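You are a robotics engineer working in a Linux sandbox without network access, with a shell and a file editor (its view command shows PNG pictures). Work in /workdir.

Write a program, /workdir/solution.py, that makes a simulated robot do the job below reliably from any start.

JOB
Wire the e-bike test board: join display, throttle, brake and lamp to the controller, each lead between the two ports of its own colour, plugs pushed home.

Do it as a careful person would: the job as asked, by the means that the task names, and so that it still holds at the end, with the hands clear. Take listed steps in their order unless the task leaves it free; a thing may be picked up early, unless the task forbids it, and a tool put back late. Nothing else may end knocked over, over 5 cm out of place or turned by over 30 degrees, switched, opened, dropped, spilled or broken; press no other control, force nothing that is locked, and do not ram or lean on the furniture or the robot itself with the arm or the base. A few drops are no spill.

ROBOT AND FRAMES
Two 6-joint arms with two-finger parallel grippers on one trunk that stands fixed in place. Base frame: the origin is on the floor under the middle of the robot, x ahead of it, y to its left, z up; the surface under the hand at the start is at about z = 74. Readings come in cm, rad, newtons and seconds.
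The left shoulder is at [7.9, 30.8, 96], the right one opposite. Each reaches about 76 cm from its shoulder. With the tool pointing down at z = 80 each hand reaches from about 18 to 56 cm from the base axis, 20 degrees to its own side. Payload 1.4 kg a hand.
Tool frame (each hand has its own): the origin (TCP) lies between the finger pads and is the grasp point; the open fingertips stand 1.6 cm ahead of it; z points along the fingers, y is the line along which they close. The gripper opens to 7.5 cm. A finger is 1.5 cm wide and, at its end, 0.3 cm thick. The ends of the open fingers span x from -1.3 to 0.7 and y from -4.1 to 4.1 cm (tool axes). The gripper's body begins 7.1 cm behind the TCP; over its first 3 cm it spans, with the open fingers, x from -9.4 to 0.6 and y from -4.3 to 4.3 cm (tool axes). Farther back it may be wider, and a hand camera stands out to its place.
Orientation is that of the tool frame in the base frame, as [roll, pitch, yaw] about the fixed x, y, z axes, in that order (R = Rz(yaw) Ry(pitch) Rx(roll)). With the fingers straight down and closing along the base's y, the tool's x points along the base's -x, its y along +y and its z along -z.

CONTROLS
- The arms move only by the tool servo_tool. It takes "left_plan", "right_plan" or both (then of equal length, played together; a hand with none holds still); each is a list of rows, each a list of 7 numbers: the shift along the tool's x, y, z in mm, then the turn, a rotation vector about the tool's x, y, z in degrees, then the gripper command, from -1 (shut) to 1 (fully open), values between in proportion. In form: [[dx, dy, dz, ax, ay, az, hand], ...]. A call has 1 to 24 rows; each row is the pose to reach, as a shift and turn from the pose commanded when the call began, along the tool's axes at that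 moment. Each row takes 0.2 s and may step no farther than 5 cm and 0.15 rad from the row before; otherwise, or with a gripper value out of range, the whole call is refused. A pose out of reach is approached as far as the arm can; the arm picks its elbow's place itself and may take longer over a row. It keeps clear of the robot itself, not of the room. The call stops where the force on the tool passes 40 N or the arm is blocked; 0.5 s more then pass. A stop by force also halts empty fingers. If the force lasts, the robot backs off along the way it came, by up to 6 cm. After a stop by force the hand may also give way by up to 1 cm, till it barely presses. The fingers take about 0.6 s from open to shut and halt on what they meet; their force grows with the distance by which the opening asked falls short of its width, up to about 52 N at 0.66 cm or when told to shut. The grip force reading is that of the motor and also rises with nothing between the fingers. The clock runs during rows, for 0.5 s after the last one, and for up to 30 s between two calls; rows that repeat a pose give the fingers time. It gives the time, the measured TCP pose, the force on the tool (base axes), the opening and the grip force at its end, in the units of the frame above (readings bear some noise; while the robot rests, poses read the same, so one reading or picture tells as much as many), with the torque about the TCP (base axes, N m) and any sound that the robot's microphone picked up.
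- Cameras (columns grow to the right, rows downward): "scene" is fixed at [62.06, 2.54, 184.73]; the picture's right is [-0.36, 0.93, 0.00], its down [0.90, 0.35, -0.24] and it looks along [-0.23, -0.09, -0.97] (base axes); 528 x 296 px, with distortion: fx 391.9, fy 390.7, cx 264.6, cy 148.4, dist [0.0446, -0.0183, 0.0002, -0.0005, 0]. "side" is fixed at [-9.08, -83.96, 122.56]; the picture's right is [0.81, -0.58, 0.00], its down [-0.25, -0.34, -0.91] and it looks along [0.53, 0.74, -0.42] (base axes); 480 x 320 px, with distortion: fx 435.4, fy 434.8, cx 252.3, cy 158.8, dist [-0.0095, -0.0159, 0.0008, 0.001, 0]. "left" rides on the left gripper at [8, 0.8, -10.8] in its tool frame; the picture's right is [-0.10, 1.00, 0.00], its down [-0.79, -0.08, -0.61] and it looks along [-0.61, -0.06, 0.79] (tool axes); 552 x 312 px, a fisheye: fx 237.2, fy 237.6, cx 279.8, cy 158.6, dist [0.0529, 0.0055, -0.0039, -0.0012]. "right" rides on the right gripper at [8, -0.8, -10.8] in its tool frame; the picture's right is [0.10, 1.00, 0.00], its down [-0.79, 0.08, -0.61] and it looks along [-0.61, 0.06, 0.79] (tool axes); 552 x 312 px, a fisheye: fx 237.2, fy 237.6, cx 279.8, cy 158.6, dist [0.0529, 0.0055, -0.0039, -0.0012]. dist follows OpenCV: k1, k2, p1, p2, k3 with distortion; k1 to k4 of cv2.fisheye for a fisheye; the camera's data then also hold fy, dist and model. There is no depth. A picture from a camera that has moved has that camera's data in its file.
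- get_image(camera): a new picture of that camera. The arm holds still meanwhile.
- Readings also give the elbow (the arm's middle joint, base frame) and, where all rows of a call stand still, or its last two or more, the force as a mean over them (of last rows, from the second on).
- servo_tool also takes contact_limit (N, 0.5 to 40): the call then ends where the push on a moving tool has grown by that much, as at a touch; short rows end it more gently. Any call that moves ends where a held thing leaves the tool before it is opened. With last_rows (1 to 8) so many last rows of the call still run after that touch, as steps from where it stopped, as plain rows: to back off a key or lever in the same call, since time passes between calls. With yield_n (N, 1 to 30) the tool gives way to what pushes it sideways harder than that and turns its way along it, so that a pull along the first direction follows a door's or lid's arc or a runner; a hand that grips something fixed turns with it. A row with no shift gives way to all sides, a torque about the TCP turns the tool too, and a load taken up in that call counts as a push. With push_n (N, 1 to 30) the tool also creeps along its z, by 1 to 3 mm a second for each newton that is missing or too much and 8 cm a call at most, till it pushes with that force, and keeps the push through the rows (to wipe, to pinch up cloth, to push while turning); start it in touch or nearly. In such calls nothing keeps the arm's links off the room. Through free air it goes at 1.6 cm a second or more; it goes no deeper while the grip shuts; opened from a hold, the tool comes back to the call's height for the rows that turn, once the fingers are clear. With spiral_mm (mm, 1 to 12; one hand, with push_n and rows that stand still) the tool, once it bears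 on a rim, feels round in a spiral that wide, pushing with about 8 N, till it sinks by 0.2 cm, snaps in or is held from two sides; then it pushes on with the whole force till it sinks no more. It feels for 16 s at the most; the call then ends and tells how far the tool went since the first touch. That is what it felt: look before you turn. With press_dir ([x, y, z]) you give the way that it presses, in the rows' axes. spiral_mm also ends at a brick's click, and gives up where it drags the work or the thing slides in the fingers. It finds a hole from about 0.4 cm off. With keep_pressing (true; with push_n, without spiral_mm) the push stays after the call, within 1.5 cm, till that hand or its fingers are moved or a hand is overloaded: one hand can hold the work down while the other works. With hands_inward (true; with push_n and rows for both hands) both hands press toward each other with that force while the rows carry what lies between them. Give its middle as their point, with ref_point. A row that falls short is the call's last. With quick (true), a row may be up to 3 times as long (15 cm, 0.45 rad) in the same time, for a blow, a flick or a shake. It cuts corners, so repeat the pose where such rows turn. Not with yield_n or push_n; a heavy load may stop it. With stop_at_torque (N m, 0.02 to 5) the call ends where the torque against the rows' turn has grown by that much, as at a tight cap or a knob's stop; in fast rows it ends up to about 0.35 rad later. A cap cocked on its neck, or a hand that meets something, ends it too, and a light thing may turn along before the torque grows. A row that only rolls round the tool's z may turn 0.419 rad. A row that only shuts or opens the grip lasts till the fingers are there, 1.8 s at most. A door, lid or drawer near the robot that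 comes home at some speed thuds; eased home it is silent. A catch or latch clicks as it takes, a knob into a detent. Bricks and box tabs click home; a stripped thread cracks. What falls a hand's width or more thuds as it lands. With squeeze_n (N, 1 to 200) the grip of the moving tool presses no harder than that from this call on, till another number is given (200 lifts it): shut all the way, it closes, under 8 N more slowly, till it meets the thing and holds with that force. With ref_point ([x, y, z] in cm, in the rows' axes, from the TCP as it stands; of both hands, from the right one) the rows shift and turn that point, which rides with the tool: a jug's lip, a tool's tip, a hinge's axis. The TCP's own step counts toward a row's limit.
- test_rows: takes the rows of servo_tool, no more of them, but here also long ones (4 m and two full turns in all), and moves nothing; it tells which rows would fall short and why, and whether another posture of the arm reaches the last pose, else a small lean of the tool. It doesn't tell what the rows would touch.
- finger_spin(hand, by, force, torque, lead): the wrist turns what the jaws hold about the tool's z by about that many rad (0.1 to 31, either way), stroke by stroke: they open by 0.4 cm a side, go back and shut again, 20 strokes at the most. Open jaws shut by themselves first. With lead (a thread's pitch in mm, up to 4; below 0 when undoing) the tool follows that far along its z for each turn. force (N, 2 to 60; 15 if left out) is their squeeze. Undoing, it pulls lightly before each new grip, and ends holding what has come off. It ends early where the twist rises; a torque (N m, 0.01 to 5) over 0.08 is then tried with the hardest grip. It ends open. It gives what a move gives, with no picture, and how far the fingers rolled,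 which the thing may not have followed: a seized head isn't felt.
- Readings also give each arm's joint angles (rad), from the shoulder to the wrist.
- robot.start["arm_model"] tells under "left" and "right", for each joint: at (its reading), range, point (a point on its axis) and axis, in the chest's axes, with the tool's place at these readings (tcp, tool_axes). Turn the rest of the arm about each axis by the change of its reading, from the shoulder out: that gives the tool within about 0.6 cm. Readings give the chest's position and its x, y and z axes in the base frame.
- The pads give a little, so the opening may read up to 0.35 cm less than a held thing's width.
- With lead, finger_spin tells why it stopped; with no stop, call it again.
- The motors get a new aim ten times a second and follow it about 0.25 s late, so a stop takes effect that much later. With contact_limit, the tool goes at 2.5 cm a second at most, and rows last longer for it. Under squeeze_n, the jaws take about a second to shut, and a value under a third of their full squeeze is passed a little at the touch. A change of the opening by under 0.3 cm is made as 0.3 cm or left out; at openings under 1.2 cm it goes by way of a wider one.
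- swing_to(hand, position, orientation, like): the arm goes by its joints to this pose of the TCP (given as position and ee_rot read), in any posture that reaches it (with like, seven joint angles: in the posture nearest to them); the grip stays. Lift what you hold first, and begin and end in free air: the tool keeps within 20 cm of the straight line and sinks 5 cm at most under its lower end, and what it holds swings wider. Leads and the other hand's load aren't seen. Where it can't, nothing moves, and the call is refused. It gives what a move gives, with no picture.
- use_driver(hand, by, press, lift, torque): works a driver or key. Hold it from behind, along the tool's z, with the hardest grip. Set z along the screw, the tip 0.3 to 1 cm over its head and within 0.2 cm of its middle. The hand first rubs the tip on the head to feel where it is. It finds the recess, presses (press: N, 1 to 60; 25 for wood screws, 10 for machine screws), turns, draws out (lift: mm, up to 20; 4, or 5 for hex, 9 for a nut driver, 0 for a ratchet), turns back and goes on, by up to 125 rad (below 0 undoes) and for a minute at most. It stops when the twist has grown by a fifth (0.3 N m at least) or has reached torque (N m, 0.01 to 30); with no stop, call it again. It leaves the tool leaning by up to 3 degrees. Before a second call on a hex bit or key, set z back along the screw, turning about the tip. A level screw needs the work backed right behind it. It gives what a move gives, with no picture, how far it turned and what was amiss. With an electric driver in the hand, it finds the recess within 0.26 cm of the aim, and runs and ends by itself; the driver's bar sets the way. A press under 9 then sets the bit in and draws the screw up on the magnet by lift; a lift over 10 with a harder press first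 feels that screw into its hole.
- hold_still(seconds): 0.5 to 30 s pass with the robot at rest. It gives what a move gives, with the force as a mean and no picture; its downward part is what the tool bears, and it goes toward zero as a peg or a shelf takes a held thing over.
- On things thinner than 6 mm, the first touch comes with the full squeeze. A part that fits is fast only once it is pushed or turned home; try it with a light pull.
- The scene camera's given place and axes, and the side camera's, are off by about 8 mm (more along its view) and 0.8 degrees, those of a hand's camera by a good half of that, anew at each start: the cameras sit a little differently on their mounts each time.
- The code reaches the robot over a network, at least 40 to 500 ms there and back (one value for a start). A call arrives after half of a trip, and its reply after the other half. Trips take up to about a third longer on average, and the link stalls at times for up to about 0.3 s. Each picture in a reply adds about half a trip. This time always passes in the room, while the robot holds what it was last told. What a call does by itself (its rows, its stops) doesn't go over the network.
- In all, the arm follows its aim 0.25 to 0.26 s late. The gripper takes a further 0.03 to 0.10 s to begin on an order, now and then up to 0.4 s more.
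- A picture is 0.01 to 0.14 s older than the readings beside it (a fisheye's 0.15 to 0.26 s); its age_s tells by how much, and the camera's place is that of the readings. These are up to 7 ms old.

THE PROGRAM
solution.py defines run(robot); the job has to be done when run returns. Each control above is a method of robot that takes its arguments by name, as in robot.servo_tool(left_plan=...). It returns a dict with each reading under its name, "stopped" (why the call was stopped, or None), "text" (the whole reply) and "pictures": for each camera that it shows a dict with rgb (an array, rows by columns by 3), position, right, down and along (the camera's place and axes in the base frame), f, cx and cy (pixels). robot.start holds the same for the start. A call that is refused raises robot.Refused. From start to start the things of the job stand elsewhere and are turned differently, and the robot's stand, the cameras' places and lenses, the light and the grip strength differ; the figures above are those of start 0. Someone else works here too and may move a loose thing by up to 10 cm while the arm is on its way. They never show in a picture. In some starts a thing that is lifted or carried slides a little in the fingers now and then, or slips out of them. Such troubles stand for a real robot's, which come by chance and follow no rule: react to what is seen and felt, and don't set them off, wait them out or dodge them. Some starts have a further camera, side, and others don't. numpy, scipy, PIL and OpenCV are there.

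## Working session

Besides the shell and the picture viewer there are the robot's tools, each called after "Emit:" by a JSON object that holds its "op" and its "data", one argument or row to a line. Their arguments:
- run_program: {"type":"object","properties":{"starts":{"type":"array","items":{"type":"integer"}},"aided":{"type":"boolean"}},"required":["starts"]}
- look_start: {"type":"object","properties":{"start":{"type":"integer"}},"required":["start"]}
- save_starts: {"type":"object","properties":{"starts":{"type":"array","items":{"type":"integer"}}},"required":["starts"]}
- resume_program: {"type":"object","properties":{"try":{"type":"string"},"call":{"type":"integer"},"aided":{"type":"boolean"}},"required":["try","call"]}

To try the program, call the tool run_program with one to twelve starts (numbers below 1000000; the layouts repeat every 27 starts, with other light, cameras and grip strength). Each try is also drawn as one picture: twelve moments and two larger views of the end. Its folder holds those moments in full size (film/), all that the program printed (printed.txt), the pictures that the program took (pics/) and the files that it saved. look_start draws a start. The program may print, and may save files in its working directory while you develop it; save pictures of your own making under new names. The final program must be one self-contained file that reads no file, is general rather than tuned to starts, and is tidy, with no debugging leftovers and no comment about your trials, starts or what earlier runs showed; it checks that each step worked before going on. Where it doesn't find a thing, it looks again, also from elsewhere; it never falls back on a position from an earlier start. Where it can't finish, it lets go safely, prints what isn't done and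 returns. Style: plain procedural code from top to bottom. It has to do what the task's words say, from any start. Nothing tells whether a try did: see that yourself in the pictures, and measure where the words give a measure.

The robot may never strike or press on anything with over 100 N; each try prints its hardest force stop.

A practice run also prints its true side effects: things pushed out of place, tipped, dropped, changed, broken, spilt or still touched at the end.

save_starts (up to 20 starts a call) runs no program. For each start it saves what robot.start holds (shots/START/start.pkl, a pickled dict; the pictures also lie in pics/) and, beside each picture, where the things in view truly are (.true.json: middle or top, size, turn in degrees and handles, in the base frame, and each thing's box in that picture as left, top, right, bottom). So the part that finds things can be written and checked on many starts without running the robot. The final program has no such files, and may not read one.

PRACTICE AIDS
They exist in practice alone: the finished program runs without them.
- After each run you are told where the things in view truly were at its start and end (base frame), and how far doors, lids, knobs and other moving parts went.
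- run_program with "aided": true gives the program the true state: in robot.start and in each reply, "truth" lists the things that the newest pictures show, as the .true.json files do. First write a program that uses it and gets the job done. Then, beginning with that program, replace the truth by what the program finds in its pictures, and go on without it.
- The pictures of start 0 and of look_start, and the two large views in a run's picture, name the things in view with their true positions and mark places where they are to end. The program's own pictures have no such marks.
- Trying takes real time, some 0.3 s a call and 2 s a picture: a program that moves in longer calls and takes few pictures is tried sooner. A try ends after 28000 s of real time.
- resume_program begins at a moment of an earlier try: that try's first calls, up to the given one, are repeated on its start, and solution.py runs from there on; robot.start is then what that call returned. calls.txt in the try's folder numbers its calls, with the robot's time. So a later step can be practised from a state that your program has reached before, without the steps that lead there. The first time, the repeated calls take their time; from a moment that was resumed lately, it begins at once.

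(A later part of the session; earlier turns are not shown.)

```bash
cd /workdir; cat dev/p2_vision.py
```

```text
# ======================================================================== pictures

def make_view(picture):
    """A picture with its colours balanced on the grey things in it.

    For each lead colour it has a mask, and a wider one that takes in the colour's shadows and highlights.
    """
    rgb = picture["rgb"].astype(np.float32)
    top = rgb.max(2)
    grey = (top > 70) & (top < 245) & (top - rgb.min(2) < 0.3 * top)
    grey[len(grey) // 2:] = False
    if grey.sum() > 500:
        rgb = rgb * (140 / np.median(rgb[grey], axis=0))
    hue, saturation, value = cv2.split(cv2.cvtColor(cv2.GaussianBlur(rgb, (0, 0), 0.5), cv2.COLOR_RGB2HSV))
    masks, shades = {}, {}
    for colour, (first_hue, last_hue, least_saturation, least_strength) in COLOUR_RANGES.items():
        in_range = (hue - first_hue) % 360 < last_hue - first_hue
        masks[colour] = in_range & (saturation > least_saturation) & (saturation * value > least_strength)
        pale = np.interp(value, [100, 170], [least_saturation, 0.22])
        shades[colour] = in_range & (saturation > pale) & (saturation * value > 18)
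    return {"rgb": rgb, "value": value, "masks": masks, "shades": shades, "dist": np.array(picture["dist"][:4]),
            "focal": np.array([picture["f"], picture["fy"]]), "centre": np.array([picture["cx"], picture["cy"]])}


def aim_view(view, arm, errors=None):
    """Put the camera's pose in the board frame into a view."""
    view["hand"] = place, axes = hand_pose(arm, errors=errors)
    view["place"], view["axes"] = place + axes @ arm["camera_place"], axes @ arm["camera_axes"]


def snapshot(arm):
    reply = arm["robot"].get_image(camera=arm["name"])
    arm["snapped"] |= "snap" in reply["text"]
    view = make_view(reply["pictures"][arm["name"]])
    aim_view(view, arm)
    record('pic', arm, reply, state={k: np.copy(arm[k]) for k in ('joints', 'errors', 'covariance', 'camera_place', 'camera_axes', 'last_look', 'gap')})  #dev
    return view


def stretch(view, angle):
    """Fisheye distortion factor at an angle off the camera's axis."""
    return np.polyval(np.r_[view["dist"][::-1], 1], angle * angle)


def project(view, points):
    local = (np.asarray(points) - view["place"]) @ view["axes"]
    radius = np.hypot(local[..., 0], local[..., 1]) + 1e-9
    angle = np.minimum(np.arctan2(radius, local[..., 2]), 1.6)
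    return local[..., :2] * (angle * stretch(view, angle) / radius)[..., None] * view["focal"] + view["centre"]


def rays(view, pixels):
    flat = (np.asarray(pixels, float) - view["centre"]) / view["focal"]
    radius = np.linalg.norm(flat, axis=-1) + 1e-9
    angle = radius
    for _ in range(8):
        angle = radius / stretch(view, angle)
    return np.concatenate([flat * (np.sin(angle) / radius)[..., None], np.cos(angle)[..., None]], -1) @ view["axes"].T


def at_height(view, pixels, height):
    ray = rays(view, pixels)
    return view["place"] + ray * ((height - view["place"][2]) / np.minimum(ray[..., 2], -1e-3))[..., None]


def in_picture(view, pixel, border):
    return np.all((pixel > border) & (pixel < np.array(view["value"].shape[::-1]) - border), axis=-1)


def sample(image, pixels):
    return map_coordinates(np.asarray(image, np.float32), [pixels[..., 1], pixels[..., 0]], order=1)


def sharpen_edges(view, colour, pixels, normals):
    """How far along each outward normal the colour falls off, to a fraction of a pixel."""
    steps = np.arange(-3, 3.1, 0.5)
    chroma = sample(view["rgb"] @ np.float32(CHROMA[colour]), pixels[:, None] + steps[:, None] * normals[:, None])
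    fall = chroma[:, :-2] - chroma[:, 2:]
    weights = np.maximum(fall - 0.4 * fall.max(1, keepdims=True), 0) + 1e-9
    return weights @ steps[1:-1] / weights.sum(1)


def behind_fingers(view, gap, points, margin=0.15):
    """Which points the hand's own fingers may hide."""
    place, axes = view["hand"]
    camera = axes.T @ (view["place"] - place)
    toward = (points - view["place"]) @ axes
    hidden = np.zeros(len(points), bool)
    for depth in (0.3, -0.3):
        share = (depth - camera[0]) / np.minimum(toward[:, 0], -1e-6)
        _, y, z = (camera + share[:, None] * toward).T
        back, out = FINGERTIP[2] - z, np.abs(y) - gap / 2
        hidden |= (share < 1) & (back > -margin) & (out > -margin) & (out < 0.3 + margin + 0.5 * back)
    return hidden


def plug_distance(origin, directions, centre, axis):
    """For each ray: its angular distance outside a plug's body, and the nearest point's place on the axis."""
    reach = directions @ (centre - origin)
    points = origin - centre + (reach[:, None] + np.linspace(-2, 2, 41))[..., None] * directions[:, None]
    station = points @ axis
    radius = np.sqrt(np.maximum((points * points).sum(-1) - station ** 2, 0))
    rounding = 0.15
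    side = radius - np.interp(station, np.linspace(-BODY_HALF, BODY_HALF, 7), BODY_RADII) + rounding
    end = np.abs(station) - BODY_HALF + rounding
    distance = np.hypot(np.maximum(side, 0), np.maximum(end, 0)) + np.minimum(np.maximum(side, end), 0) - rounding
    nearest = np.arange(len(directions)), distance.argmin(1)
    return distance[nearest] / np.abs(reach), station[nearest]


def seated_plug(port):
    return PORTS[port] - X * BODY_HALF, X


# ======================================================================== where the hand is

def measure_fingertips(arm, view):
    """Correct the camera's place on the hand from the two open fingertips.  Needs a light background."""
    place, axes = view["hand"]
    tips = []
    for side in (-1, 1):
        column, row = project(view, place + axes @ (FINGERTIP + Y * side * arm["gap"] / 2)).astype(int)
        left, top = column - 35, row - 30
        window = view["value"][top:top + 65, left:left + 70]
        light, dark = np.median(window[:12]), np.percentile(window[-10:], 15)
        if light < 95 or dark > 0.6 * light:
            return False
        fine = cv2.resize(window, None, fx=4, fy=4, interpolation=cv2.INTER_LINEAR) < (light + dark) / 2
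        coloured = np.any([mask[top:top + 65, left:left + 70] for mask in view["masks"].values()], axis=0)
        fine &= ~np.kron(coloured, np.ones((4, 4), bool))
        _, labels = cv2.connectedComponents(cv2.morphologyEx(np.uint8(fine), cv2.MORPH_OPEN, np.ones((5, 5))))
        finger = labels == np.bincount(labels[-1][labels[-1] > 0], minlength=1).argmax()
        apex = finger.any(1).argmax()
        if not 12 < apex < 200 or not 25 < finger[apex + 40].sum() < 90:
            return False
        inner = [np.flatnonzero(line)[-1 if side < 0 else 0] - side / 2 for line in finger[apex + 16:apex + 44]]
        tips.append([left + (np.median(inner) - 1.5) / 4, top + (apex - 2) / 4])
    first, second = rays(view, tips) @ axes
    ranges, miss = np.linalg.lstsq(np.c_[-first, second], Y * arm["gap"], rcond=None)[:2]
    camera = FINGERTIP - (ranges[0] * first + ranges[1] * second) / 2
    note('tips', np.array(tips).ravel(), camera, np.sqrt(miss))  #dev
    if miss[0] > 0.3 ** 2 or np.linalg.norm(camera - arm["camera_place"]) > 3.5:
        return False
    arm["camera_place"] = camera
    return True


def update_errors(arm, view, residuals):
    """Fit the arm's errors to residuals of the view.  Returns the fit's covariance and the residuals left."""
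    start = arm["errors"]

    def moved(change):
        aim_view(view, arm, start + change)
        return residuals()

    change, information, left = refine(moved, len(start), np.linalg.inv(arm["covariance"]), rounds=4)
    return start + change, np.linalg.inv(information), left


def doubt_board(arm, distance):
    """Allow for the board having slid about so far."""
    arm["covariance"] = arm["covariance"] + np.diag(np.r_[1, 1, 0, 1 / BOARD_HALF[1], np.zeros(18)] * distance) ** 2


def find_board(arm, view):
    """Rough fix on the board: match round coloured spots on a dark ground with the row of ports."""
    spots = []
    for colour, mask in view["masks"].items():
        for outline in cv2.findContours(np.uint8(mask), cv2.RETR_EXTERNAL, cv2.CHAIN_APPROX_NONE)[0]:
            if len(outline) < 12:
                continue
            pixel, size, _ = cv2.fitEllipse(outline)
            around = sample(view["value"], pixel + RING[:, 1:] * (0.5 * max(size) + 2.5))
            if cv2.contourArea(outline) > 0.68 * size[0] * size[1] > 15 and np.median(around) < 85:
                spots.append((colour, np.array(pixel), at_height(view, pixel, BOARD_TOP + PORTS[0, 2])))
    pairs = [(spot, port) for spot in spots for port in range(8) if PORT_COLOURS[port] == spot[0]]
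    best, best_score, board = [], 0, None
    for low, low_port in pairs:
        for high, high_port in pairs:
            span, true_span = high[2] - low[2], PORTS[high_port, 1] - PORTS[low_port, 1]
            if true_span < 10 or span[1] <= 0 or abs(np.linalg.norm(span) / true_span - 1) > 0.3:
                continue
            angle = np.arctan2(-span[0], span[1])
            expected = low[2] + np.outer(PORTS[:, 1] - PORTS[low_port, 1], span / true_span)
            misses = [np.linalg.norm(spot[2] - expected[port]) for spot, port in pairs]
            score = sum(max(0, 1 - (miss / 2.5) ** 2) for miss in misses)
            if score > best_score:
                best, best_score = [pair for pair, miss in zip(pairs, misses) if miss < 2.5], score
                board = np.r_[(low[2] - turn(Z * angle) @ PORTS[low_port])[:2], BOARD_TOP, angle]
    if len(best) < 5:
        return False
    before = arm["errors"], arm["covariance"]
    arm["errors"] = np.r_[board, arm["errors"][4:]]
    doubt_board(arm, 10)
    pixels, ports = np.array([spot[1] for spot, _ in best]), PORTS[[port for _, port in best]]
    errors, _, left = update_errors(arm, view, lambda: (project(view, ports) - pixels).ravel())
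    note('board', len(spots), len(best), errors[:4], np.abs(left).max())  #dev
    found = np.median(np.abs(left)) < 2.5
    arm["errors"], arm["covariance"] = (errors, arm["covariance"]) if found else before
    return found


def port_rim(view, port, gap, plugs, search):
    """Rim pixels of one port near where it is expected, with their normals and places; None if not seen."""
    centre, colour = PORTS[port], PORT_COLOURS[port]
    middle = project(view, centre)
    if unit(centre - view["place"])[0] < 0.25 or not in_picture(view, middle, 10):
        return None
    rim = centre + RING * PORT_RADIUS
    seen = ~behind_fingers(view, gap, rim)
    for plug in plugs:
        seen &= plug_distance(view["place"], unit(rim - view["place"]), *plug)[0] * view["focal"][0] > 2.5
    if seen.sum() < 9:
        return None
    edge = project(view, rim)
    tangents = np.roll(edge, -1, 0) - np.roll(edge, 1, 0)
    normals = unit(np.stack([tangents[:, 1], -tangents[:, 0]], 1))
    normals *= np.sign(((edge - middle) * normals).sum(1))[:, None]
    rim, edge, normals = rim[seen], edge[seen], normals[seen]
    shifts = np.mgrid[-search:search + 1, -search:search + 1].reshape(2, -1).T
    mask = view["masks"][colour]
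    inside, outside = edge - 1.8 * normals + shifts[:, None], edge + 2.4 * normals + shifts[:, None]
    fits = sample(mask, inside) * (1 - sample(mask, outside)) * (sample(view["value"], outside) < 110)
    scores = fits.mean(1)
    if scores.max() < 0.55:
        return None
    weights = np.maximum(scores - scores.max() + 0.08, 0)
    edge = edge + weights @ shifts / weights.sum()
    offsets = sharpen_edges(view, colour, edge, normals)
    good = (fits[scores.argmax()] > 0.4) & (np.abs(offsets) < 1.7)
    if good.sum() < 8:
        return None
    return (edge + offsets[:, None] * normals)[good], normals[good], rim[good]


def locate_hand(arm, view, plugs, held=None):
    """Improve the arm's errors from the ports in a view.  Returns how many ports it went by."""
    keep = np.ones(22)
    keep[PASSING] = np.exp(-0.05 - np.linalg.norm(arm["joints"] - arm["last_look"]) / 0.6)
    arm["errors"] = arm["errors"] * keep
    arm["covariance"] = arm["covariance"] * np.outer(keep, keep) + np.diag(SPREAD ** 2 * (1 - keep ** 2))
    arm["last_look"] = arm["joints"]
    aim_view(view, arm)
    result, count = None, 0
    for search in (7, 18, 2):
        if search == 18 and result:
            continue
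        in_hand = [(view["hand"][0] + view["hand"][1] @ held[0], view["hand"][1] @ held[1])] if held else []
        found = [port_rim(view, port, arm["gap"], plugs + in_hand, search) for port in range(8)]
        found = [rim for rim in found if rim]
        if not found:
            continue
        pixels, normals, points = (np.concatenate(part) for part in zip(*found))
        errors, covariance, left = update_errors(
            arm, view, lambda: ((project(view, points) - pixels) * normals).sum(1) / 0.7)
        if np.median(np.abs(left)) < 1:
            result, count = (errors, covariance), len(found)
    before = hand_pose(arm)  #dev
    if result:
        arm["errors"], arm["covariance"] = result
    aim_view(view, arm)
    note('locate', count, 'shift', view['hand'][0] - before[0], np.degrees(turn_vector(view['hand'][1] @ before[1].T)), 'res %.2f' % np.median(np.abs(left)) if count else '')  #dev
    return count


# ======================================================================== finding plugs

def plug_outline(view, centre, axis, start, end, radius):
    """Convex outline in the picture of a round piece of a plug."""
    first, second = across(axis)
    circle = radius * (np.outer(RING[::2, 1], first) + np.outer(RING[::2, 2], second))
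    points = np.vstack([centre + axis * start + circle, centre + axis * end + circle])
    return cv2.convexHull(np.float32(project(view, points)))[:, 0]


def match_plug(view, colour, near):
    """Best match of a lying plug close to a place: score, centre and axis."""
    pixel = project(view, near)
    scale = view["focal"][0] / np.linalg.norm(near - view["place"])
    half, slack = int(4.2 * scale) + 1, int(1.3 * scale) + 1
    corner = np.round(pixel).astype(int) - half
    size = (2 * (half + slack) + 1,) * 2
    coloured = cv2.getRectSubPix(np.float32(view["masks"][colour]), size, tuple(np.float64(corner + half)))
    value = cv2.getRectSubPix(view["value"], size, tuple(np.float64(corner + half)))
    dark = np.clip((85 - value) / 35, 0, 1) * (1 - coloured)
    best = (-1, None, None)
    for heading in range(0, 360, 10):
        axis = along(heading)
        parts = [(1, -BODY_HALF, BODY_HALF, 0.68), (2, SLEEVE_END, -BODY_HALF, 0.3), (3, -3.7, SLEEVE_END, 0.2)]
        if axis @ (near - view["place"]) < 0:
            parts.reverse()
        labels = np.zeros((2 * half + 1,) * 2, np.uint8)
        for label, start, end, radius in [(4, -BODY_HALF - 0.5, BODY_HALF + 0.5, 1.2)] + parts:
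            outline = plug_outline(view, near, axis, start, end, radius) - corner
            cv2.fillConvexPoly(labels, np.int32(outline * 16), label, shift=4)
        body, sleeve, cord, around = (np.float32((labels == k) / max(1, (labels == k).sum())) for k in (1, 2, 3, 4))
        scores = (cv2.matchTemplate(coloured, body - around + 0.15 * cord - 0.15 * sleeve, cv2.TM_CCORR)
                  + cv2.matchTemplate(np.float32(dark), 0.3 * sleeve, cv2.TM_CCORR))
        _, score, _, where = cv2.minMaxLoc(scores)
        if score > best[0]:
            best = (score, at_height(view, pixel + np.array(where) - slack, near[2]), axis)
    return best


def fit_plug(view, colour, centre, axis, spread, usable=None):
    """Fit a plug's outline to the edges of its colour.

    spread holds how far it may shift along three axes and lean along the last two; usable picks edge points
    by their rays and their stations on the axis.  Returns centre, axis and the number of points that fit.
    """
    mask, origin, focal = view["shades"][colour], view["place"], view["focal"][0]
    outlines = cv2.findContours(np.uint8(mask), cv2.RETR_LIST, cv2.CHAIN_APPROX_NONE)[0]
    pixels = np.vstack([outline[:, 0] for outline in outlines] + [np.zeros((0, 2), int)])
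    reach = 3.2 * focal / np.linalg.norm(centre - origin)
    pixels = pixels[np.linalg.norm(pixels - project(view, centre), axis=1) < reach]
    down, right = np.gradient(cv2.GaussianBlur(np.float32(mask), (0, 0), 1.3))
    normals = -np.stack([right[pixels[:, 1], pixels[:, 0]], down[pixels[:, 1], pixels[:, 0]]], 1)
    clear = np.linalg.norm(normals, axis=1) > 0.1
    if clear.sum() < 12:
        return centre, axis, 0
    pixels, normals = pixels[clear], unit(normals[clear])
    pixels = pixels + (0.5 + sharpen_edges(view, colour, pixels + 0.5 * normals, normals))[:, None] * normals
    directions, outward = rays(view, pixels), rays(view, pixels + normals)
    frame, shift_spread, lean_spread = spread
    prior = np.diag(1 / np.r_[shift_spread, lean_spread] ** 2)
    x, fitting = np.zeros(5), 0

    def pose(x):
        return centre + frame @ x[:3], unit(axis + frame[:, 1:] @ x[3:])

    for gate in (6, 3, 2):
        distance, station = plug_distance(origin, directions, *pose(x))
        rise = (plug_distance(origin, outward, *pose(x))[0] - distance) * focal
        chosen = (np.abs(distance) * focal < gate) & (rise > 0.75)
        if usable:
            chosen &= usable(directions, station)
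        if chosen.sum() < 12:
            return centre, axis, 0
        x, _, left = refine(lambda x: plug_distance(origin, directions[chosen], *pose(x))[0] * focal / 0.6, 5, prior, 8)
        fitting = int((np.abs(left) < 1.3).sum())
    return (*pose(x), fitting)


def plug_frame(axis):
    side = unit(np.cross(Z, axis))
    return np.stack([axis, side, np.cross(axis, side)], 1)


def ground(place):
    """Height of what lies under a place: the board, or the table beside it."""
    return 0.0 if np.all(np.abs(place[:2]) < BOARD_HALF) else -BOARD_THICKNESS


def distance_to_plug(points, plug, start=SLEEVE_END):
    """Distance from points to a plug's axis, taken from a station at its back to the front of its body."""
    centre, axis = plug
    stations = np.clip((points - centre) @ axis, start, BODY_HALF)
    return np.linalg.norm(points - centre - np.multiply.outer(stations, axis), axis=-1)


def lying_plug(view, colour, centre, axis):
    """Exact centre and axis of a plug that rests about there, or None.

    Its cord may hold its back up; that can be measured only from close by and in line with it.
    """
    sight = centre - view["place"]
    in_line = np.linalg.norm(sight) < 23 and abs(unit(sight) @ along(heading_of(axis))) > 0.7
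    for _ in range(2 if in_line else 1):
        spread = plug_frame(axis), [1, 1, 0.15], [0.3, 0.15 if in_line else 0.01]
        centre, axis, count = fit_plug(view, colour, centre, axis, spread)
        note('  fit', centre, '%.1f' % heading_of(axis), 'pitch %.1f' % np.degrees(np.arcsin(axis[2])), count, '%.1f' % (count * np.linalg.norm(sight) / view["focal"][0]))  #dev
        if count < (2.7 if in_line else 3.5) * view["focal"][0] / np.linalg.norm(sight):
            return None
        axis = axis if abs(axis[2]) > 0.13 else along(heading_of(axis))
        height = PLUG_RADIUS * np.hypot(*axis[:2]) + 1.45 * abs(axis[2])
        centre = at_height(view, project(view, centre), ground(centre) + height)
    return centre, axis


def lying_plugs(view, colour, plugged):
    """Loose plugs of a colour, the clearest first, as (centre, axis)."""
    seated = [seated_plug(port) for port in plugged]
    thickness = cv2.distanceTransform(np.uint8(view["masks"][colour]), cv2.DIST_L2, 5)
    rows, columns = np.nonzero((thickness > 2) & (thickness >= cv2.dilate(thickness, np.ones((5, 5)))))
    pixels = np.stack([columns, rows], 1)
    directions, places = rays(view, pixels), at_height(view, pixels, PLUG_RADIUS)
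    radii = thickness[rows, columns] * np.linalg.norm(places - view["place"], axis=1) / view["focal"][0]
    likely = (radii > 0.36) & (radii < 1.3) & np.all(np.abs(places[:, :2]) < BOARD_HALF + 8, axis=1)
    likely &= (places[:, 0] < FACE_X - 0.3) | (np.abs(places[:, 1]) > PORTS[-1, 1] + 4)
    for port in PORTS:
        likely &= np.linalg.norm(np.cross(directions, port - view["place"]), axis=1) > PORT_RADIUS
    for plug in seated:
        likely &= plug_distance(view["place"], directions, *plug)[0] > 0.01
    tried, found = [], []
    for near in places[likely][np.argsort(-radii[likely])]:
        if len(tried) == 8 or any(np.linalg.norm(near - other) < 1.3 for other in tried):
            continue
        tried.append(near)
        score, centre, axis = match_plug(view, colour, near)
        note('  cand', near, 'score %.2f' % score, centre, '%.0f' % heading_of(axis))  #dev
        if score > 0.65:
            found.append((score, centre, axis))
    plugs = []
    for _, centre, axis in sorted(found, key=lambda match: -match[0]):
        if all(distance_to_plug(centre, plug, -5) > 1.3 for plug in plugs):
            plugs += filter(None, [lying_plug(view, colour, centre, axis)])
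    return plugs[:2 - sum(PORT_COLOURS[port] == colour for port in plugged)]


def held_plug(view, colour, held, whole):
    """Where a plug now sits in the hand, as (centre, axis) in the hand's axes; None if it is not about there.

    Its back shows where it is, and by its size any large slide along the axis.  How far its front shows beyond
    the back tells its pitch, but that needs the whole plug clear of its port.
    """
    place, axes = view["hand"]
    centre, axis, side = place + axes @ held[0], axes @ held[1], axes[:, 1]
    up = unit(np.cross(axis, side))
    sight = unit(centre - axis * BODY_HALF - view["place"])
    spread = np.stack([sight, side, up], 1), [0.4, 0.3, 0.4], [0.003, 0.003]
    fits = [fit_plug(view, colour, centre + up * rise, axis, spread, lambda _, stations: stations < -0.9)
            for rise in (0, 0.4, -0.4)]
    seen, _, count = max(fits, key=lambda fit: fit[2])
    if count < 18:
        note('  held NONE', count)  #dev
        return None
    DEV['slide'] = (seen - centre) @ axis  #dev
    centre = seen - sight * np.clip((seen - centre) @ axis, -0.45, 0.05) / (sight @ axis)
    if whole:
        pitches = np.radians(np.arange(-15, 45, 0.5))[:, None]
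        back, ahead = centre - axis * BODY_HALF, axis * np.cos(pitches) + up * np.sin(pitches)
        rims = back + ahead * 2 * BODY_HALF + np.cross(ahead, side) * 0.68
        pixels = project(view, rims[:, None] + np.outer([-0.25, 0, 0.25], side))
        chroma = sample(view["rgb"] @ np.float32(CHROMA[colour]), pixels).mean(1)
        edge = np.argmax(np.cumsum(chroma - 0.5 * np.percentile(chroma, 90)))
        centre, axis = back + ahead[edge] * BODY_HALF, ahead[edge]
    note('  held', axes.T @ (centre - place), '%.1f' % np.degrees(np.arctan2(*(axes.T @ axis * [-1, 1, 1])[[2, 0]])), count, 'plug', centre, axis, 'slide %.2f' % DEV['slide'], truth_plugs(None, colour))  #dev
    return axes.T @ (centre - place), axes.T @ axis


def port_is_taken(view, port):
    """Whether a plug of its colour stands before a port and hides its hole."""
    body = seated_plug(port)[0] + np.array([[x, y, 0.3] for x in (-1.0, -0.6, -0.2) for y in (-0.3, 0, 0.3)])
    hole, mask = PORTS[port] + RING * 0.12, view["shades"][PORT_COLOURS[port]]
    return all(sample(mask, project(view, points)).mean() > 0.6 for points in (body, hole))


def plug_standoff(view, port):
    """How far a plug in a port stands out from home; None where it cannot be measured."""
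    colour, (home, axis) = PORT_COLOURS[port], seated_plug(port)
    spread, fits = (np.eye(3), [1, 0.1, 0.03], [0.01, 0.01]), []
    for standoff in (0.0, 0.5, 1.0):
        centre, _, count = fit_plug(view, colour, home - X * standoff, axis, spread, lambda _, stations: stations < 0)
        fits.append((count, home[0] - centre[0]))
    count, standoff = max(fits)
    note('  in port', port, np.array(fits).ravel(), truth_plugs(None, colour))  #dev
    return standoff if count >= 18 else None


def free_room(view, points, but=None):
    """Distance from points on the board to the nearest lead or plug, but for those near one plug."""
    clutter = [np.full((1, 2), 1e3)]
    for colour, mask in view["masks"].items():
        places = at_height(view, np.argwhere(mask)[:, ::-1], 0.3)[:, :2]
        if but and but[0] == colour:
            places = places[np.linalg.norm(places - but[1][:2], axis=1) > 5]
        clutter.append(places)
    room = cKDTree(np.vstack(clutter)).query(points[..., :2])[0]
    return room * in_picture(view, project(view, points), 12)
```

```bash
cd /workdir; sed -n 1,300p dev/p3_job.py
```

```text
# ======================================================================== planning

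def hand_at(tip, axes):
    """The hand's pose with its fingertips at a point."""
    return tip - axes @ FINGERTIP, axes


def grip_pose(plug, grip, above=0.0):
    """Pose of the hand round a plug, or above that.  A grip is the hand's tilt and turn from the plug, in degrees."""
    (centre, axis), (tilt, twist) = plug, grip
    tilt = tilt + np.degrees(np.arcsin(axis[2])) * np.cos(np.radians(twist))
    tip = centre - plug_frame(axis) @ [GRIP_BACK, 0, PLUG_RADIUS]
    return hand_at(tip + Z * above, attitude(heading_of(axis) + twist, tilt))


def grip_opening(grip):
    return 3.0 + 2.5 * abs(np.sin(np.radians(grip[1])))


def hand_hull(opening):
    """Points on the outside of the fingers, the gripper and its camera, in the hand's axes."""
    half, points = opening / 2, []
    fingers = [(-0.6, 0.6, half + 0.3, 1.6), (-9.4, 0.6, 4.3, -7.1), (-9.4, 2.5, 4.3, -17)]
    camera = [(6.0, 8.5, 1.2, -10), (6.0, 8.5, 1.2, -12)]
    for first, last in [fingers[:2], fingers[1:], camera]:
        for front, back, width, z in np.linspace(first, last, 9):
            points += [(x, y, z) for x in np.linspace(front, back, 5) for y in (-width, width)]
    return np.array(points)


def fits(arm, pose, plugs, opening=3.0):
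    """Whether the arm reaches a pose, clear of the robot's body, the boxes and some plugs."""
    points = pose[0] + hand_hull(opening) @ pose[1].T
    x, y, z = points.T
    row = np.abs(y) < PORTS[-1, 1] + 3.5
    if np.any(row & ((x > FACE_X - 0.1) & (z < BOX_TOP + 0.6) | (x > PARTS_X - 0.6) & (z < PARTS_TOP + 1))):
        return False
    in_base = to_base(arm, points)
    if np.any((in_base[:, 0] < BEAM_X) & (in_base[:, 2] < BEAM_TOP)):
        return False
    if any(distance_to_plug(points, plug).min() < PLUG_RADIUS + 0.5 for plug in plugs):
        return False
    joints, miss = joints_for(arm, *pose, arm["zero"])
    return miss < 0.05 and np.all(np.abs(joints - arm["limits"]) > 0.07) and joints[2] > 0.55


def can_grip(arm, plug, grip, others):
    return all(fits(arm, grip_pose(plug, grip, above), others, grip_opening(grip)) for above in (0, 6))


def plugging_grip(arm, plug, others, most_twist):
    """A grip with the tilted hand that plugs in, or None.  Closing fingers turn a plug that lies a little askew."""
    heading = heading_of(plug[1])
    for twist in range(0, most_twist + 1, 4):
        grip = PLUG_TILT, -twist * np.sign(heading)
        if abs(heading) - twist < 110 and can_grip(arm, plug, grip, others):
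            return grip
    return None


def plan_shift(arm, view, colour, plug, others, far_end, twist):
    """A steep grip on a plug and a place to lay it where the tilted hand can get at it; or None.

    The cords are springy, so the move is kept small.  A hand that faces backward has to let go there, so then the
    plug has to lie in line with its cord.
    """
    grips = [(tilt, twist) for tilt in (12, 0, -12, 25) if can_grip(arm, plug, (tilt, twist), others)]
    spots = np.array([[x, plug[0][1] + y, PLUG_RADIUS] for x in np.arange(-8, 4.1, 0.5) for y in range(-14, 15)])
    spots = spots[np.abs(spots[:, 1]) < BOARD_HALF[1] - 3]
    cord = unit(spots - plug[0] + plug[1] * 10)
    options = []
    for heading in range(-90, 91, 10) if grips else ():
        axis = along(heading)
        side, turned = np.cross(Z, axis), np.degrees(np.arccos(np.clip(axis @ plug[1], -1, 1)))
        footprint = np.array([axis * 1.2, -axis * 1.2, side * 1.3 - axis * 0.4, -side * 1.3 - axis * 0.4])
        room = free_room(view, spots[:, None] * [1, 1, 0] + footprint, (colour, plug[0])).min(1)
        costs = 0.3 * np.linalg.norm(spots - plug[0], axis=1) + turned / 30 - 2.5 * np.minimum(room, 1.6)
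        if twist:
            costs += np.degrees(np.arccos(np.clip(cord @ axis, -1, 1))) / 8
        if far_end:
            span = np.linalg.norm(spots + axis * SLEEVE_END - (far_end[0] + far_end[1] * SLEEVE_END), axis=1)
            costs += np.maximum(span - LEAD_SPAN, 0)
        options += [(cost, spot, heading) for cost, spot in zip(costs, spots) if turned < 150]
    tried = set()
    for cost, spot, heading in sorted(options, key=lambda option: option[0]):
        region, goal = (heading, spot[0] // 1.5, spot[1] // 3), (spot, along(heading))
        if region in tried:
            continue
        tried.add(region)
        if all(plugging_grip(arm, (spot + X * astray, goal[1]), others, 0) for astray in (-0.7, 0.7)):
            halfway = (plug[0] + spot) / 2, unit(plug[1] + goal[1])
            for grip in grips:
                if can_grip(arm, goal, grip, others) and fits(arm, grip_pose(halfway, grip, 5), []):
                    note('plan', grip, spot, heading, 'cost %.1f' % cost, len(grips))  #dev
                    return grip, goal
    return None


# ======================================================================== looking

def seated_plugs(plugged):
    return [seated_plug(port) for port in plugged]


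def look(arm, plugged, held=None):
    view = snapshot(arm)
    view["ports"] = locate_hand(arm, view, seated_plugs(plugged), held)
    return view


def lift_clear(arm, height=9.0):
    """Raise the fingertips straight up, and a little back from the boxes."""
    place, axes = hand_pose(arm)
    rise = height - (place + axes @ FINGERTIP)[2]
    if rise > 1:
        move(arm, (place + Z * rise - X * np.clip(place[0] - 3, 0, 3), axes), step=2)


def search_board(arm, plugged):
    """Find the board from high up, without counting on where it was."""
    for x, y, z in ((31, 16, 92), (28, 8, 94), (34, 22, 94), (27, 20, 98)):
        move(arm, from_base(arm, np.array([x, arm["side"] * y, z]), attitude(0, 32)))
        view = snapshot(arm)
        if find_board(arm, view) and locate_hand(arm, view, seated_plugs(plugged)) >= 4:
            return True
    return False


def look_over(arm, y, plugged, tilt=18):
    """Go to a place high over the board's front and take a picture.  Finds the board anew if it has moved."""
    lift_clear(arm)
    for again in (False, True):
        move(arm, (np.array([-9.0, y, 16.0]), attitude(0, tilt)))
        if arm["adrift"]:
            swing(arm, arm["joints"])
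        view, board = look(arm, plugged), arm["errors"][BOARD]
        if view["ports"] >= 3 or again or not search_board(arm, plugged):
            return view
        arm["other"]["errors"][BOARD] += arm["errors"][BOARD] - board
        doubt_board(arm["other"], 1)


def stand_by(arm):
    lift_clear(arm)
    move(arm, (np.array([-10.0, arm["side"] * 34, 20.0]), attitude(0, 12)))


def calibrate(arm):
    """Measure the camera's place on the hand, find the board, and learn the arm's errors on its ports."""
    side = arm["side"]
    for x, y in ((27, 20), (30, 26), (32, 12), (26, 8)):
        move(arm, (np.array([x, side * y, 88.0]), attitude(0, 5)))
        if measure_fingertips(arm, snapshot(arm)):
            break
    else:
        return False
    if not search_board(arm, []):
        return False
    move(arm, (np.array([0.0, side * 17, 7.0]), attitude(0, PLUG_TILT)))
    return look(arm, [])["ports"] >= 3


def find_plug(arm, port, plugged):
    """Look for the loose plug that is to go into a port.  Returns the view, it, and its lead's other end."""
    colour = PORT_COLOURS[port]
    ends = [other for other in range(8) if PORT_COLOURS[other] == colour]
    seated = seated_plugs(other for other in ends if other in plugged)
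    middle, result = PORTS[ends, 1].mean() + 3 * arm["side"], None
    for shift, tilt in ((0, 18), (12, 10), (-12, 10), (0, 0)):
        view = look_over(arm, middle + shift * arm["side"], plugged, tilt)
        loose = lying_plugs(view, colour, plugged)
        loose.sort(key=lambda plug: np.linalg.norm(plug[0] - PORTS[port]) - plug[0][0])
        if loose:
            result = view, loose[0], (seated + loose[1:] + [None])[0]
            if result[2]:
                break
    return result


def inspect_port(arm, port, plugged):
    """Look down on a port.  Returns how far its plug stands out from home, or None if there is none in it."""
    lift_clear(arm)
    arm["opening"], plugged, guess = 5.0, plugged + [port], None
    for shift in (0, 3, -3):
        move(arm, (np.array([0.0, PORTS[port, 1] + shift, 10.0]), attitude(0, 10)))
        view = look(arm, plugged)
        note('  taken', port, view['ports'], port_is_taken(view, port))  #dev
        if not view["ports"]:
            look_over(arm, PORTS[port, 1], plugged)
        elif port_is_taken(view, port):
            standoff, guess = plug_standoff(view, port), 0.3
            if standoff is not None:
                return standoff
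    return guess


# ======================================================================== handling plugs

def take_plug(arm, colour, plug, grip, plugged):
    """Close the fingers on a lying plug.  Returns its pose in the hand's axes, or None."""
    arm["opening"], heights = grip_opening(grip), (11, 6.5)
    for _ in range(3):
        if not move(arm, *(grip_pose(plug, grip, above) for above in heights)):
            return None
        expected, loose = plug, lying_plugs(look(arm, plugged), colour, plugged)
        loose = [seen for seen in loose if np.linalg.norm(seen[0] - expected[0]) < 2.5]
        note('take', grip, expected[0], loose[:1], truth_plugs(arm, colour))  #dev
        if not loose:
            return None
        plug, heights = loose[0], (6.5,)
        if plug[1] @ expected[1] > 0.99:
            break
        if not can_grip(arm, plug, grip, seated_plugs(plugged)):
            return None
    if not move(arm, grip_pose(plug, grip, 2.2), step=1.5):
        return None
    seen = lying_plug(look(arm, plugged), colour, *plug)
    if not seen:
        return None
    side = plug_frame(plug[1])[:, 1]
    plug = plug[0] + side * (side @ (seen[0] - plug[0])), plug[1]
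    if not move(arm, grip_pose(plug, grip, -0.1), step=1.5, learn=False):
        return None
    return close_on(arm, plug)


def close_on(arm, plug):
    place, axes = hand_pose(arm)
    set_opening(arm, 0.0)
    held = axes.T @ (plug[0] - place) * [1, 0, 1], unit(axes.T @ plug[1] * [1, 0, 1])
    note('closed', arm['gap'], held[0], 'tip z %.2f' % (place + axes @ FINGERTIP)[2], arm['force'])  #dev
    if holds_plug(arm):
        return held
    set_opening(arm, 3.0)
    return None


def holds_plug(arm):
    return PLUG_GAP[0] < arm["gap"] < PLUG_GAP[1]


def lay_down(arm):
    """Set a held plug on the board, clear of the boxes, and let go of it."""
    if holds_plug(arm):
        place, axes = hand_pose(arm)
        tip = place + axes @ FINGERTIP
        tip[0] = min(tip[0], 1.0)
        move(arm, hand_at(tip, axes), hand_at(tip * [1, 1, 0] + Z * 0.3, axes), step=1.5, learn=False)
    set_opening(arm, 2.6)


def tilt_round(arm, plug, grip):
    """Tilt the hand round a held plug that rests on the board.  Returns its new pose in the hand, or None.

    The fingers open only a crack, or the cord would turn the plug back.
    """
    set_opening(arm, 1.8)
    tilts, ahead = np.linspace(grip[0], PLUG_TILT, 4)[1:], (plug[0] + plug[1] * 0.1, plug[1])
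    poses = [grip_pose(ahead, (tilt, 0), 0.15) for tilt in tilts] + [grip_pose(ahead, (PLUG_TILT, 0), -0.1)]
    return close_on(arm, plug) if move(arm, *poses, step=1.5, learn=False) else None


def drag_clear(arm, plug, others):
    """Pull a plug that the fingers cannot get at into the open, by its cord."""
    axis = along(heading_of(plug[1]))
    cords = [((plug[0] - axis * back) * [1, 1, 0] + Z * (ground(plug[0]) + PLUG_RADIUS), axis) for back in (3.1, 4.1)]
    grips = [(tilt, twist) for twist in (0, 180, 25, -25, 155, -155, 50, -50, 130, -130) for tilt in (12, 25, 43, -12)]
    pull = np.clip([0.5 - plug[0][0], np.clip(plug[0][1] + 2 * axis[1], -38, 38) - plug[0][1], 0], -5, 5)
    for cord in cords:
        goal = (cord[0] + pull) * [1, 1, 0] + Z * (ground(cord[0] + pull) + PLUG_RADIUS), axis
        for grip in grips:
            if can_grip(arm, cord, grip, others) and can_grip(arm, goal, grip, []):
                note('drag', cord[0], grip, pull)  #dev
                arm["opening"] = grip_opening(grip)
                if move(arm, *(grip_pose(cord, grip, above) for above in (11, 4, 0)), step=2, learn=False):
                    set_opening(arm, 0.0)
                    note('  cord gap', arm['gap'])  #dev
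                    poses = grip_pose(cord, grip, 1.5), grip_pose(goal, grip, 1.5), grip_pose(goal, grip, 0.4)
                    move(arm, *poses, step=1.5, learn=False)
                set_opening(arm, 2.6)
                return


def usual_hold():
    """Centre and axis, in the hand's axes, of a plug that is held for plugging in."""
    place, axes = grip_pose((np.zeros(3), X), (PLUG_TILT, 0))
    return -axes.T @ place, axes.T @ X


def obstacles(view, plug, plugged):
    loose = [other for colour in CHROMA for other in lying_plugs(view, colour, plugged)]
    return seated_plugs(plugged) + [other for other in loose if np.linalg.norm(other[0] - plug[0]) > 1]


def fetch_plug(arm, port, plugged, attempt):
    """Find the plug for a port and get it into the hand for plugging in.  Returns its pose there, or None.

    Later attempts go about it in other ways, and every fourth one only moves the plug elsewhere.
```

```bash
cd /workdir; sed -n 300,600p dev/p3_job.py
```

```text
    Later attempts go about it in other ways, and every fourth one only moves the plug elsewhere.
    """
    colour, found = PORT_COLOURS[port], find_plug(arm, port, plugged)
    if found is None:
        note('NOT FOUND')  #dev
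        return None
    view, plug, far_end = found
    others, plan = obstacles(view, plug, plugged), None
    if attempt % 4 < 3:
        grip = plugging_grip(arm, plug, others, 12 if attempt % 4 == 2 else 28)
        if grip:
            return take_plug(arm, colour, plug, grip, plugged)
        for twist in (0, 180):
            plan = plan or plan_shift(arm, view, colour, plug, others, far_end, twist)
    if plan is None:
        drag_clear(arm, plug, others)
        return None
    grip, goal = plan
    if take_plug(arm, colour, plug, grip, plugged) is None:
        return None
    (place, axes), lift = hand_pose(arm), np.clip(np.linalg.norm(goal[0] - plug[0]), 1.5, 5)
    poses = (place + Z * lift, axes), grip_pose(goal, grip, lift), grip_pose(goal, grip)
    if not move(arm, *poses, step=1.5, learn=False) or not holds_plug(arm):
        return None
    if grip[1] == 0:
        return tilt_round(arm, goal, grip)
    set_opening(arm, 2.6)
    return None


def take_from_port(arm, port, standoff, plugged):
    """Close the fingers on a plug that hangs in its port.  Returns its pose in the hand, or None."""
    held, arm["opening"] = usual_hold(), 3.0
    place, axes = pin_at(held, PORTS[port] + X * (PIN_END - BODY_HALF - standoff))
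    if not move(arm, (place + [-4, 0, 6], axes), (place + [-1.5, 0, 2.5], axes), step=2):
        return None
    if look(arm, plugged + [port])["ports"] < 2 or not move(arm, (place, axes), step=1):
        return None
    set_opening(arm, 0.0)
    return held if holds_plug(arm) else None


def pin_at(held, point):
    """Pose of the hand that points a held plug at the boxes, with the end of its pin at a point."""
    axes = attitude(0, PLUG_TILT)
    axes = turn(np.cross(axes @ held[1], X)) @ axes
    return point - axes @ (held[0] + held[1] * PIN_END), axes


def pin_offset(arm, held, port):
    """Where the end of a held plug's pin is, from the middle of a port."""
    place, axes = hand_pose(arm)
    return place + axes @ (held[0] + held[1] * PIN_END) - PORTS[port]


def check_grip(arm, port, held, plugged, whole):
    """Look at the ports and the held plug.  Returns its pose in the hand, or None if it cannot go in so."""
    if not holds_plug(arm):
        return None
    view = look(arm, plugged, held)
    held = held_plug(view, PORT_COLOURS[port], held, whole)
    if held is None or view["ports"] < 2:
        return None
    tilt = np.degrees(np.arctan2(held[1][2], -held[1][0]))
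    depth = (FINGERTIP - held[0]) @ np.cross(Y, held[1])
    note('  grip tilt %.1f depth %.2f' % (tilt, depth), 'pin', pin_offset(arm, held, port))  #dev
    return held if -9 < tilt - PLUG_TILT < 14 else None


def pointing_into(arm, held, port):
    """Pose in the hand of a plug with its pin in a port: it runs from its back, which is seen, to the hole."""
    place, axes = hand_pose(arm)
    back = held[0] - held[1] * BODY_HALF
    axis = axes.T @ unit(X * (BODY_HALF + PIN_END) + (PORTS[port] - place - axes @ back) * [0, 1, 1])
    return back + axis * BODY_HALF, axis


def back_offset(arm, held, port):
    """How far the back of a held plug is off a port's axis."""
    place, axes = hand_pose(arm)
    return np.linalg.norm((place + axes @ (held[0] - held[1] * BODY_HALF) - PORTS[port])[1:])


# ======================================================================== plugging in

def hold_board(arm, port, plugged):
    """Press the shut fingers on a free spot of the board beside a port, drawing it toward the robot."""
    side, y = arm["side"], PORTS[port, 1] + 22 * arm["side"]
    arm["opening"], arm["rest"] = 0.0, arm["aim"]
    x = max(-10.0, 31 - to_base(arm, Y * y)[0])
    for back, tilt in ((0, 20), (0, 30), (3, 30), (6, 32), (9, 35), (12, 35)):
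        axes, middle = attitude(-65 * side, tilt), np.array([x, y + back * side, 0])
        if all(fits(arm, hand_at(middle + offset, axes), []) for offset in (Z * 9, X * 2 - Y * side)):
            break
    if not move(arm, hand_at(middle + Z * 9 + Y * 4 * side, axes)):
        return False
    spots = middle + np.array([[dx, dy * side, 0] for dx in range(-3, 6) for dy in range(7)])
    room = free_room(look(arm, plugged), spots)
    costs = 0.15 * np.linalg.norm(spots - middle, axis=1) - np.minimum(room, 3)
    spot = next((spot for spot in spots[np.argsort(costs)] if fits(arm, hand_at(spot, axes), [])), middle)
    if not move(arm, hand_at(spot + Z * 4, axes), hand_at(spot - Z * 0.3, axes), step=1.5, learn=False):
        return False
    arm["rest"] = joints = arm["joints"]
    down, back = (spring(arm, joints, force, FINGERTIP) for force in (-22 * Z, -9 * X))
    share = bearable(arm, joints, down + back)
    pressed = send(arm, [joints + down * share, joints + (down + back) * share])
    place, axes = hand_pose(arm)
    note('holder', spot, tilt, 'share %.2f' % share, place + axes @ FINGERTIP - spot, arm['force'])  #dev
    return pressed and arm["force"][2] > 8


def release_board(arm):
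    """Take the holding hand away.  A stop of the other hand may already have ended its push."""
    if arm["rest"] is None:
        return
    take_readings(arm, arm["robot"].hold_still(seconds=0.5))
    record('hold', arm, {}); note('  release', arm['force'])  #dev
    if arm["force"][2] > 6:
        send(arm, [arm["rest"]])
    elif not np.allclose(arm["aim"], arm["rest"], atol=0.05):
        arm["aim"], arm["adrift"] = arm["joints"], True
    arm["rest"] = None
    stand_by(arm)
    if arm["adrift"]:
        swing(arm, arm["joints"])
    for each in (arm, arm["other"]):
        doubt_board(each, 0.2)


def start_pin(arm, port, held, plugged):
    """Line a held plug up with a port and bring its pin into the mouth.  Returns its pose in the hand."""
    above = [pin_at(held, PORTS[port] + [-2.5, 0, 0.5])] if pin_offset(arm, held, port)[0] < -2 else []
    move(arm, *above, pin_at(held, PORTS[port] - X * 1.3), step=1)
    held = check_grip(arm, port, held, plugged, False)
    if held is None or pin_offset(arm, held, port)[0] > 0:
        return held
    for depth in (-0.9, -0.6, -0.6, -0.6, -0.6):
        move(arm, pin_at(held, PORTS[port] + X * depth), step=1)
        note('  pin', pin_offset(arm, held, port))  #dev
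        if depth > -0.9 and np.abs(pin_offset(arm, held, port)[1:]).max() < 0.1:
            break
    held = check_grip(arm, port, held, plugged, False)
    if held is None:
        return None
    for depth in (-0.25, 0.1, 0.35):
        move(arm, pin_at(held, PORTS[port] + X * depth), step=1, learn=False)
        note('  pin', pin_offset(arm, held, port), arm['force'])  #dev
    return check_grip(arm, port, held, plugged, False)


def push(arm, port, held, depth, force):
    """Push a plug along its port's axis with a force.  Returns whether the arm kept that up.

    The soft wrist would tip the plug, so every joint is aimed ahead by just its share of the push.
    """
    joints, _ = joints_for(arm, *pin_at(held, PORTS[port] + X * (depth + 0.1)), arm["joints"])
    onward, _ = joints_for(arm, *pin_at(held, PORTS[port] + X * (depth + 0.6)), joints)
    offset = spring(arm, joints, X * force, held[0] + held[1] * PIN_END) + np.where(onward > arm["joints"], *arm["lag"])
    played = send(arm, [joints + offset] * 2 + [joints + offset * bearable(arm, joints, offset)])
    note('push', force, 'share %.2f' % bearable(arm, joints, offset), pin_offset(arm, held, port), arm['force'])  #dev
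    return played


def push_home(arm, port, held, plugged):
    """Push a started plug straight in, harder step by step, till it snaps.  Returns whether the pin is in.

    The arm bends under the load, which a look at the ports after each step makes up for.
    """
    unloaded, inside = (arm["errors"], arm["covariance"].copy()), False
    depth, arm["snapped"] = pin_offset(arm, held, port)[0], False
    for force in (3, 6, 9, 12, 15, 18, 21, 24, 27, 32):
        if not push(arm, port, held, depth, force) or arm["snapped"]:
            break
        arm["covariance"][PASSING, PASSING] += np.diag(SPREAD[PASSING] ** 2)
        now = check_grip(arm, port, held, plugged, False)
        if now is None or back_offset(arm, now, port) > 0.45 or arm["snapped"]:
            break
        held = pointing_into(arm, now, port)
        depth, inside = pin_offset(arm, held, port)[0], force >= 12
    if arm["snapped"]:
        depth += 0.5
        if arm["force"][0] < -6:
            push(arm, port, held, depth, min(force + 4, 22))
    arm["errors"], arm["covariance"] = unloaded
    joints, _ = joints_for(arm, *pin_at(held, PORTS[port] + X * depth), arm["joints"])
    send(arm, [joints + arm["lag"].mean(0)] * 2)
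    note('PUSHED', port, 'force', force, 'snapped', arm['snapped'], 'inside', inside)  #dev
    return arm["snapped"] or inside


def carry_to_port(arm, port, held, plugged):
    """Lift a held plug over the leads to just before its port.  Returns its pose in the hand, or None."""
    place, axes = hand_pose(arm)
    if move(arm, (place + Z * 6, axes), pin_at(held, PORTS[port] + [-4, 2.5 * arm["side"], 4.5]), step=2):
        return check_grip(arm, port, held, plugged, True)
    return None


def plug_in(arm, port, standoff, plugged, attempt):
    """One try at a port, with the plug that hangs in it or one from the board.  Returns whether it was left there."""
    if standoff is None:
        held = fetch_plug(arm, port, plugged, attempt)
        held = held and carry_to_port(arm, port, held, plugged)
    else:
        held = take_from_port(arm, port, standoff, plugged)
    held = held and hold_board(arm["other"], port, plugged) and check_grip(arm, port, held, plugged, standoff is None)
    held = held and start_pin(arm, port, held, plugged)
    inside = held and push_home(arm, port, held, plugged)
    if inside:
        set_opening(arm, 2.8)
    release_board(arm["other"])
    if not inside:
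        lay_down(arm)
    return inside


def connect(arm, port, standoff, plugged):
    """Get a plug home in a port, and add the port to those plugged.  Every try begins with a new look.

    A plug is home when it has snapped and sits flush.  Where the two disagree it is pushed once more.
    """
    snapped, pushes = False, 0
    for attempt in range(DEV.get('tries', 12)):
        note('=== PORT', port, standoff); checkpoint(arm, plugged)  #dev
        if plug_in(arm, port, standoff, plugged, attempt):
            snapped, pushes = snapped or arm["snapped"], pushes + 1
        elif standoff is None:
            continue
        standoff = inspect_port(arm, port, plugged)
        if standoff is None:
            snapped, pushes = False, 0
        elif (snapped and standoff < FLUSH) or (pushes > 1 and standoff < (2 * FLUSH if snapped else FLUSH / 2)):
            plugged.append(port)
            return


def get_ready(left, right):
    for arm in (left, right):
        swing(arm, joints_for(arm, np.array([25, arm["side"] * 38, 97.0]), attitude(0, 10), arm["joints"])[0])
    for arm in (right, left):
        if not calibrate(arm):
            return False
        stand_by(arm)
    return True


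def wire_board(left, right, plugged):
    """Plug in every lead, then go over all ports again and put right what has come loose."""
    for checking in (False, True):
        for arm in (left, right):
            for port in PORT_ORDER[arm["name"]]:
                if port in plugged and not checking: continue  #dev
                standoff = inspect_port(arm, port, plugged) if checking else None
                if port in plugged:
                    if standoff is not None and standoff < 2 * FLUSH:
                        continue
                    plugged.remove(port)
                connect(arm, port, standoff, plugged)
                if port not in plugged: return print('FAILED', port)  #dev
            stand_by(arm)
    print('done', plugged)  #dev
```

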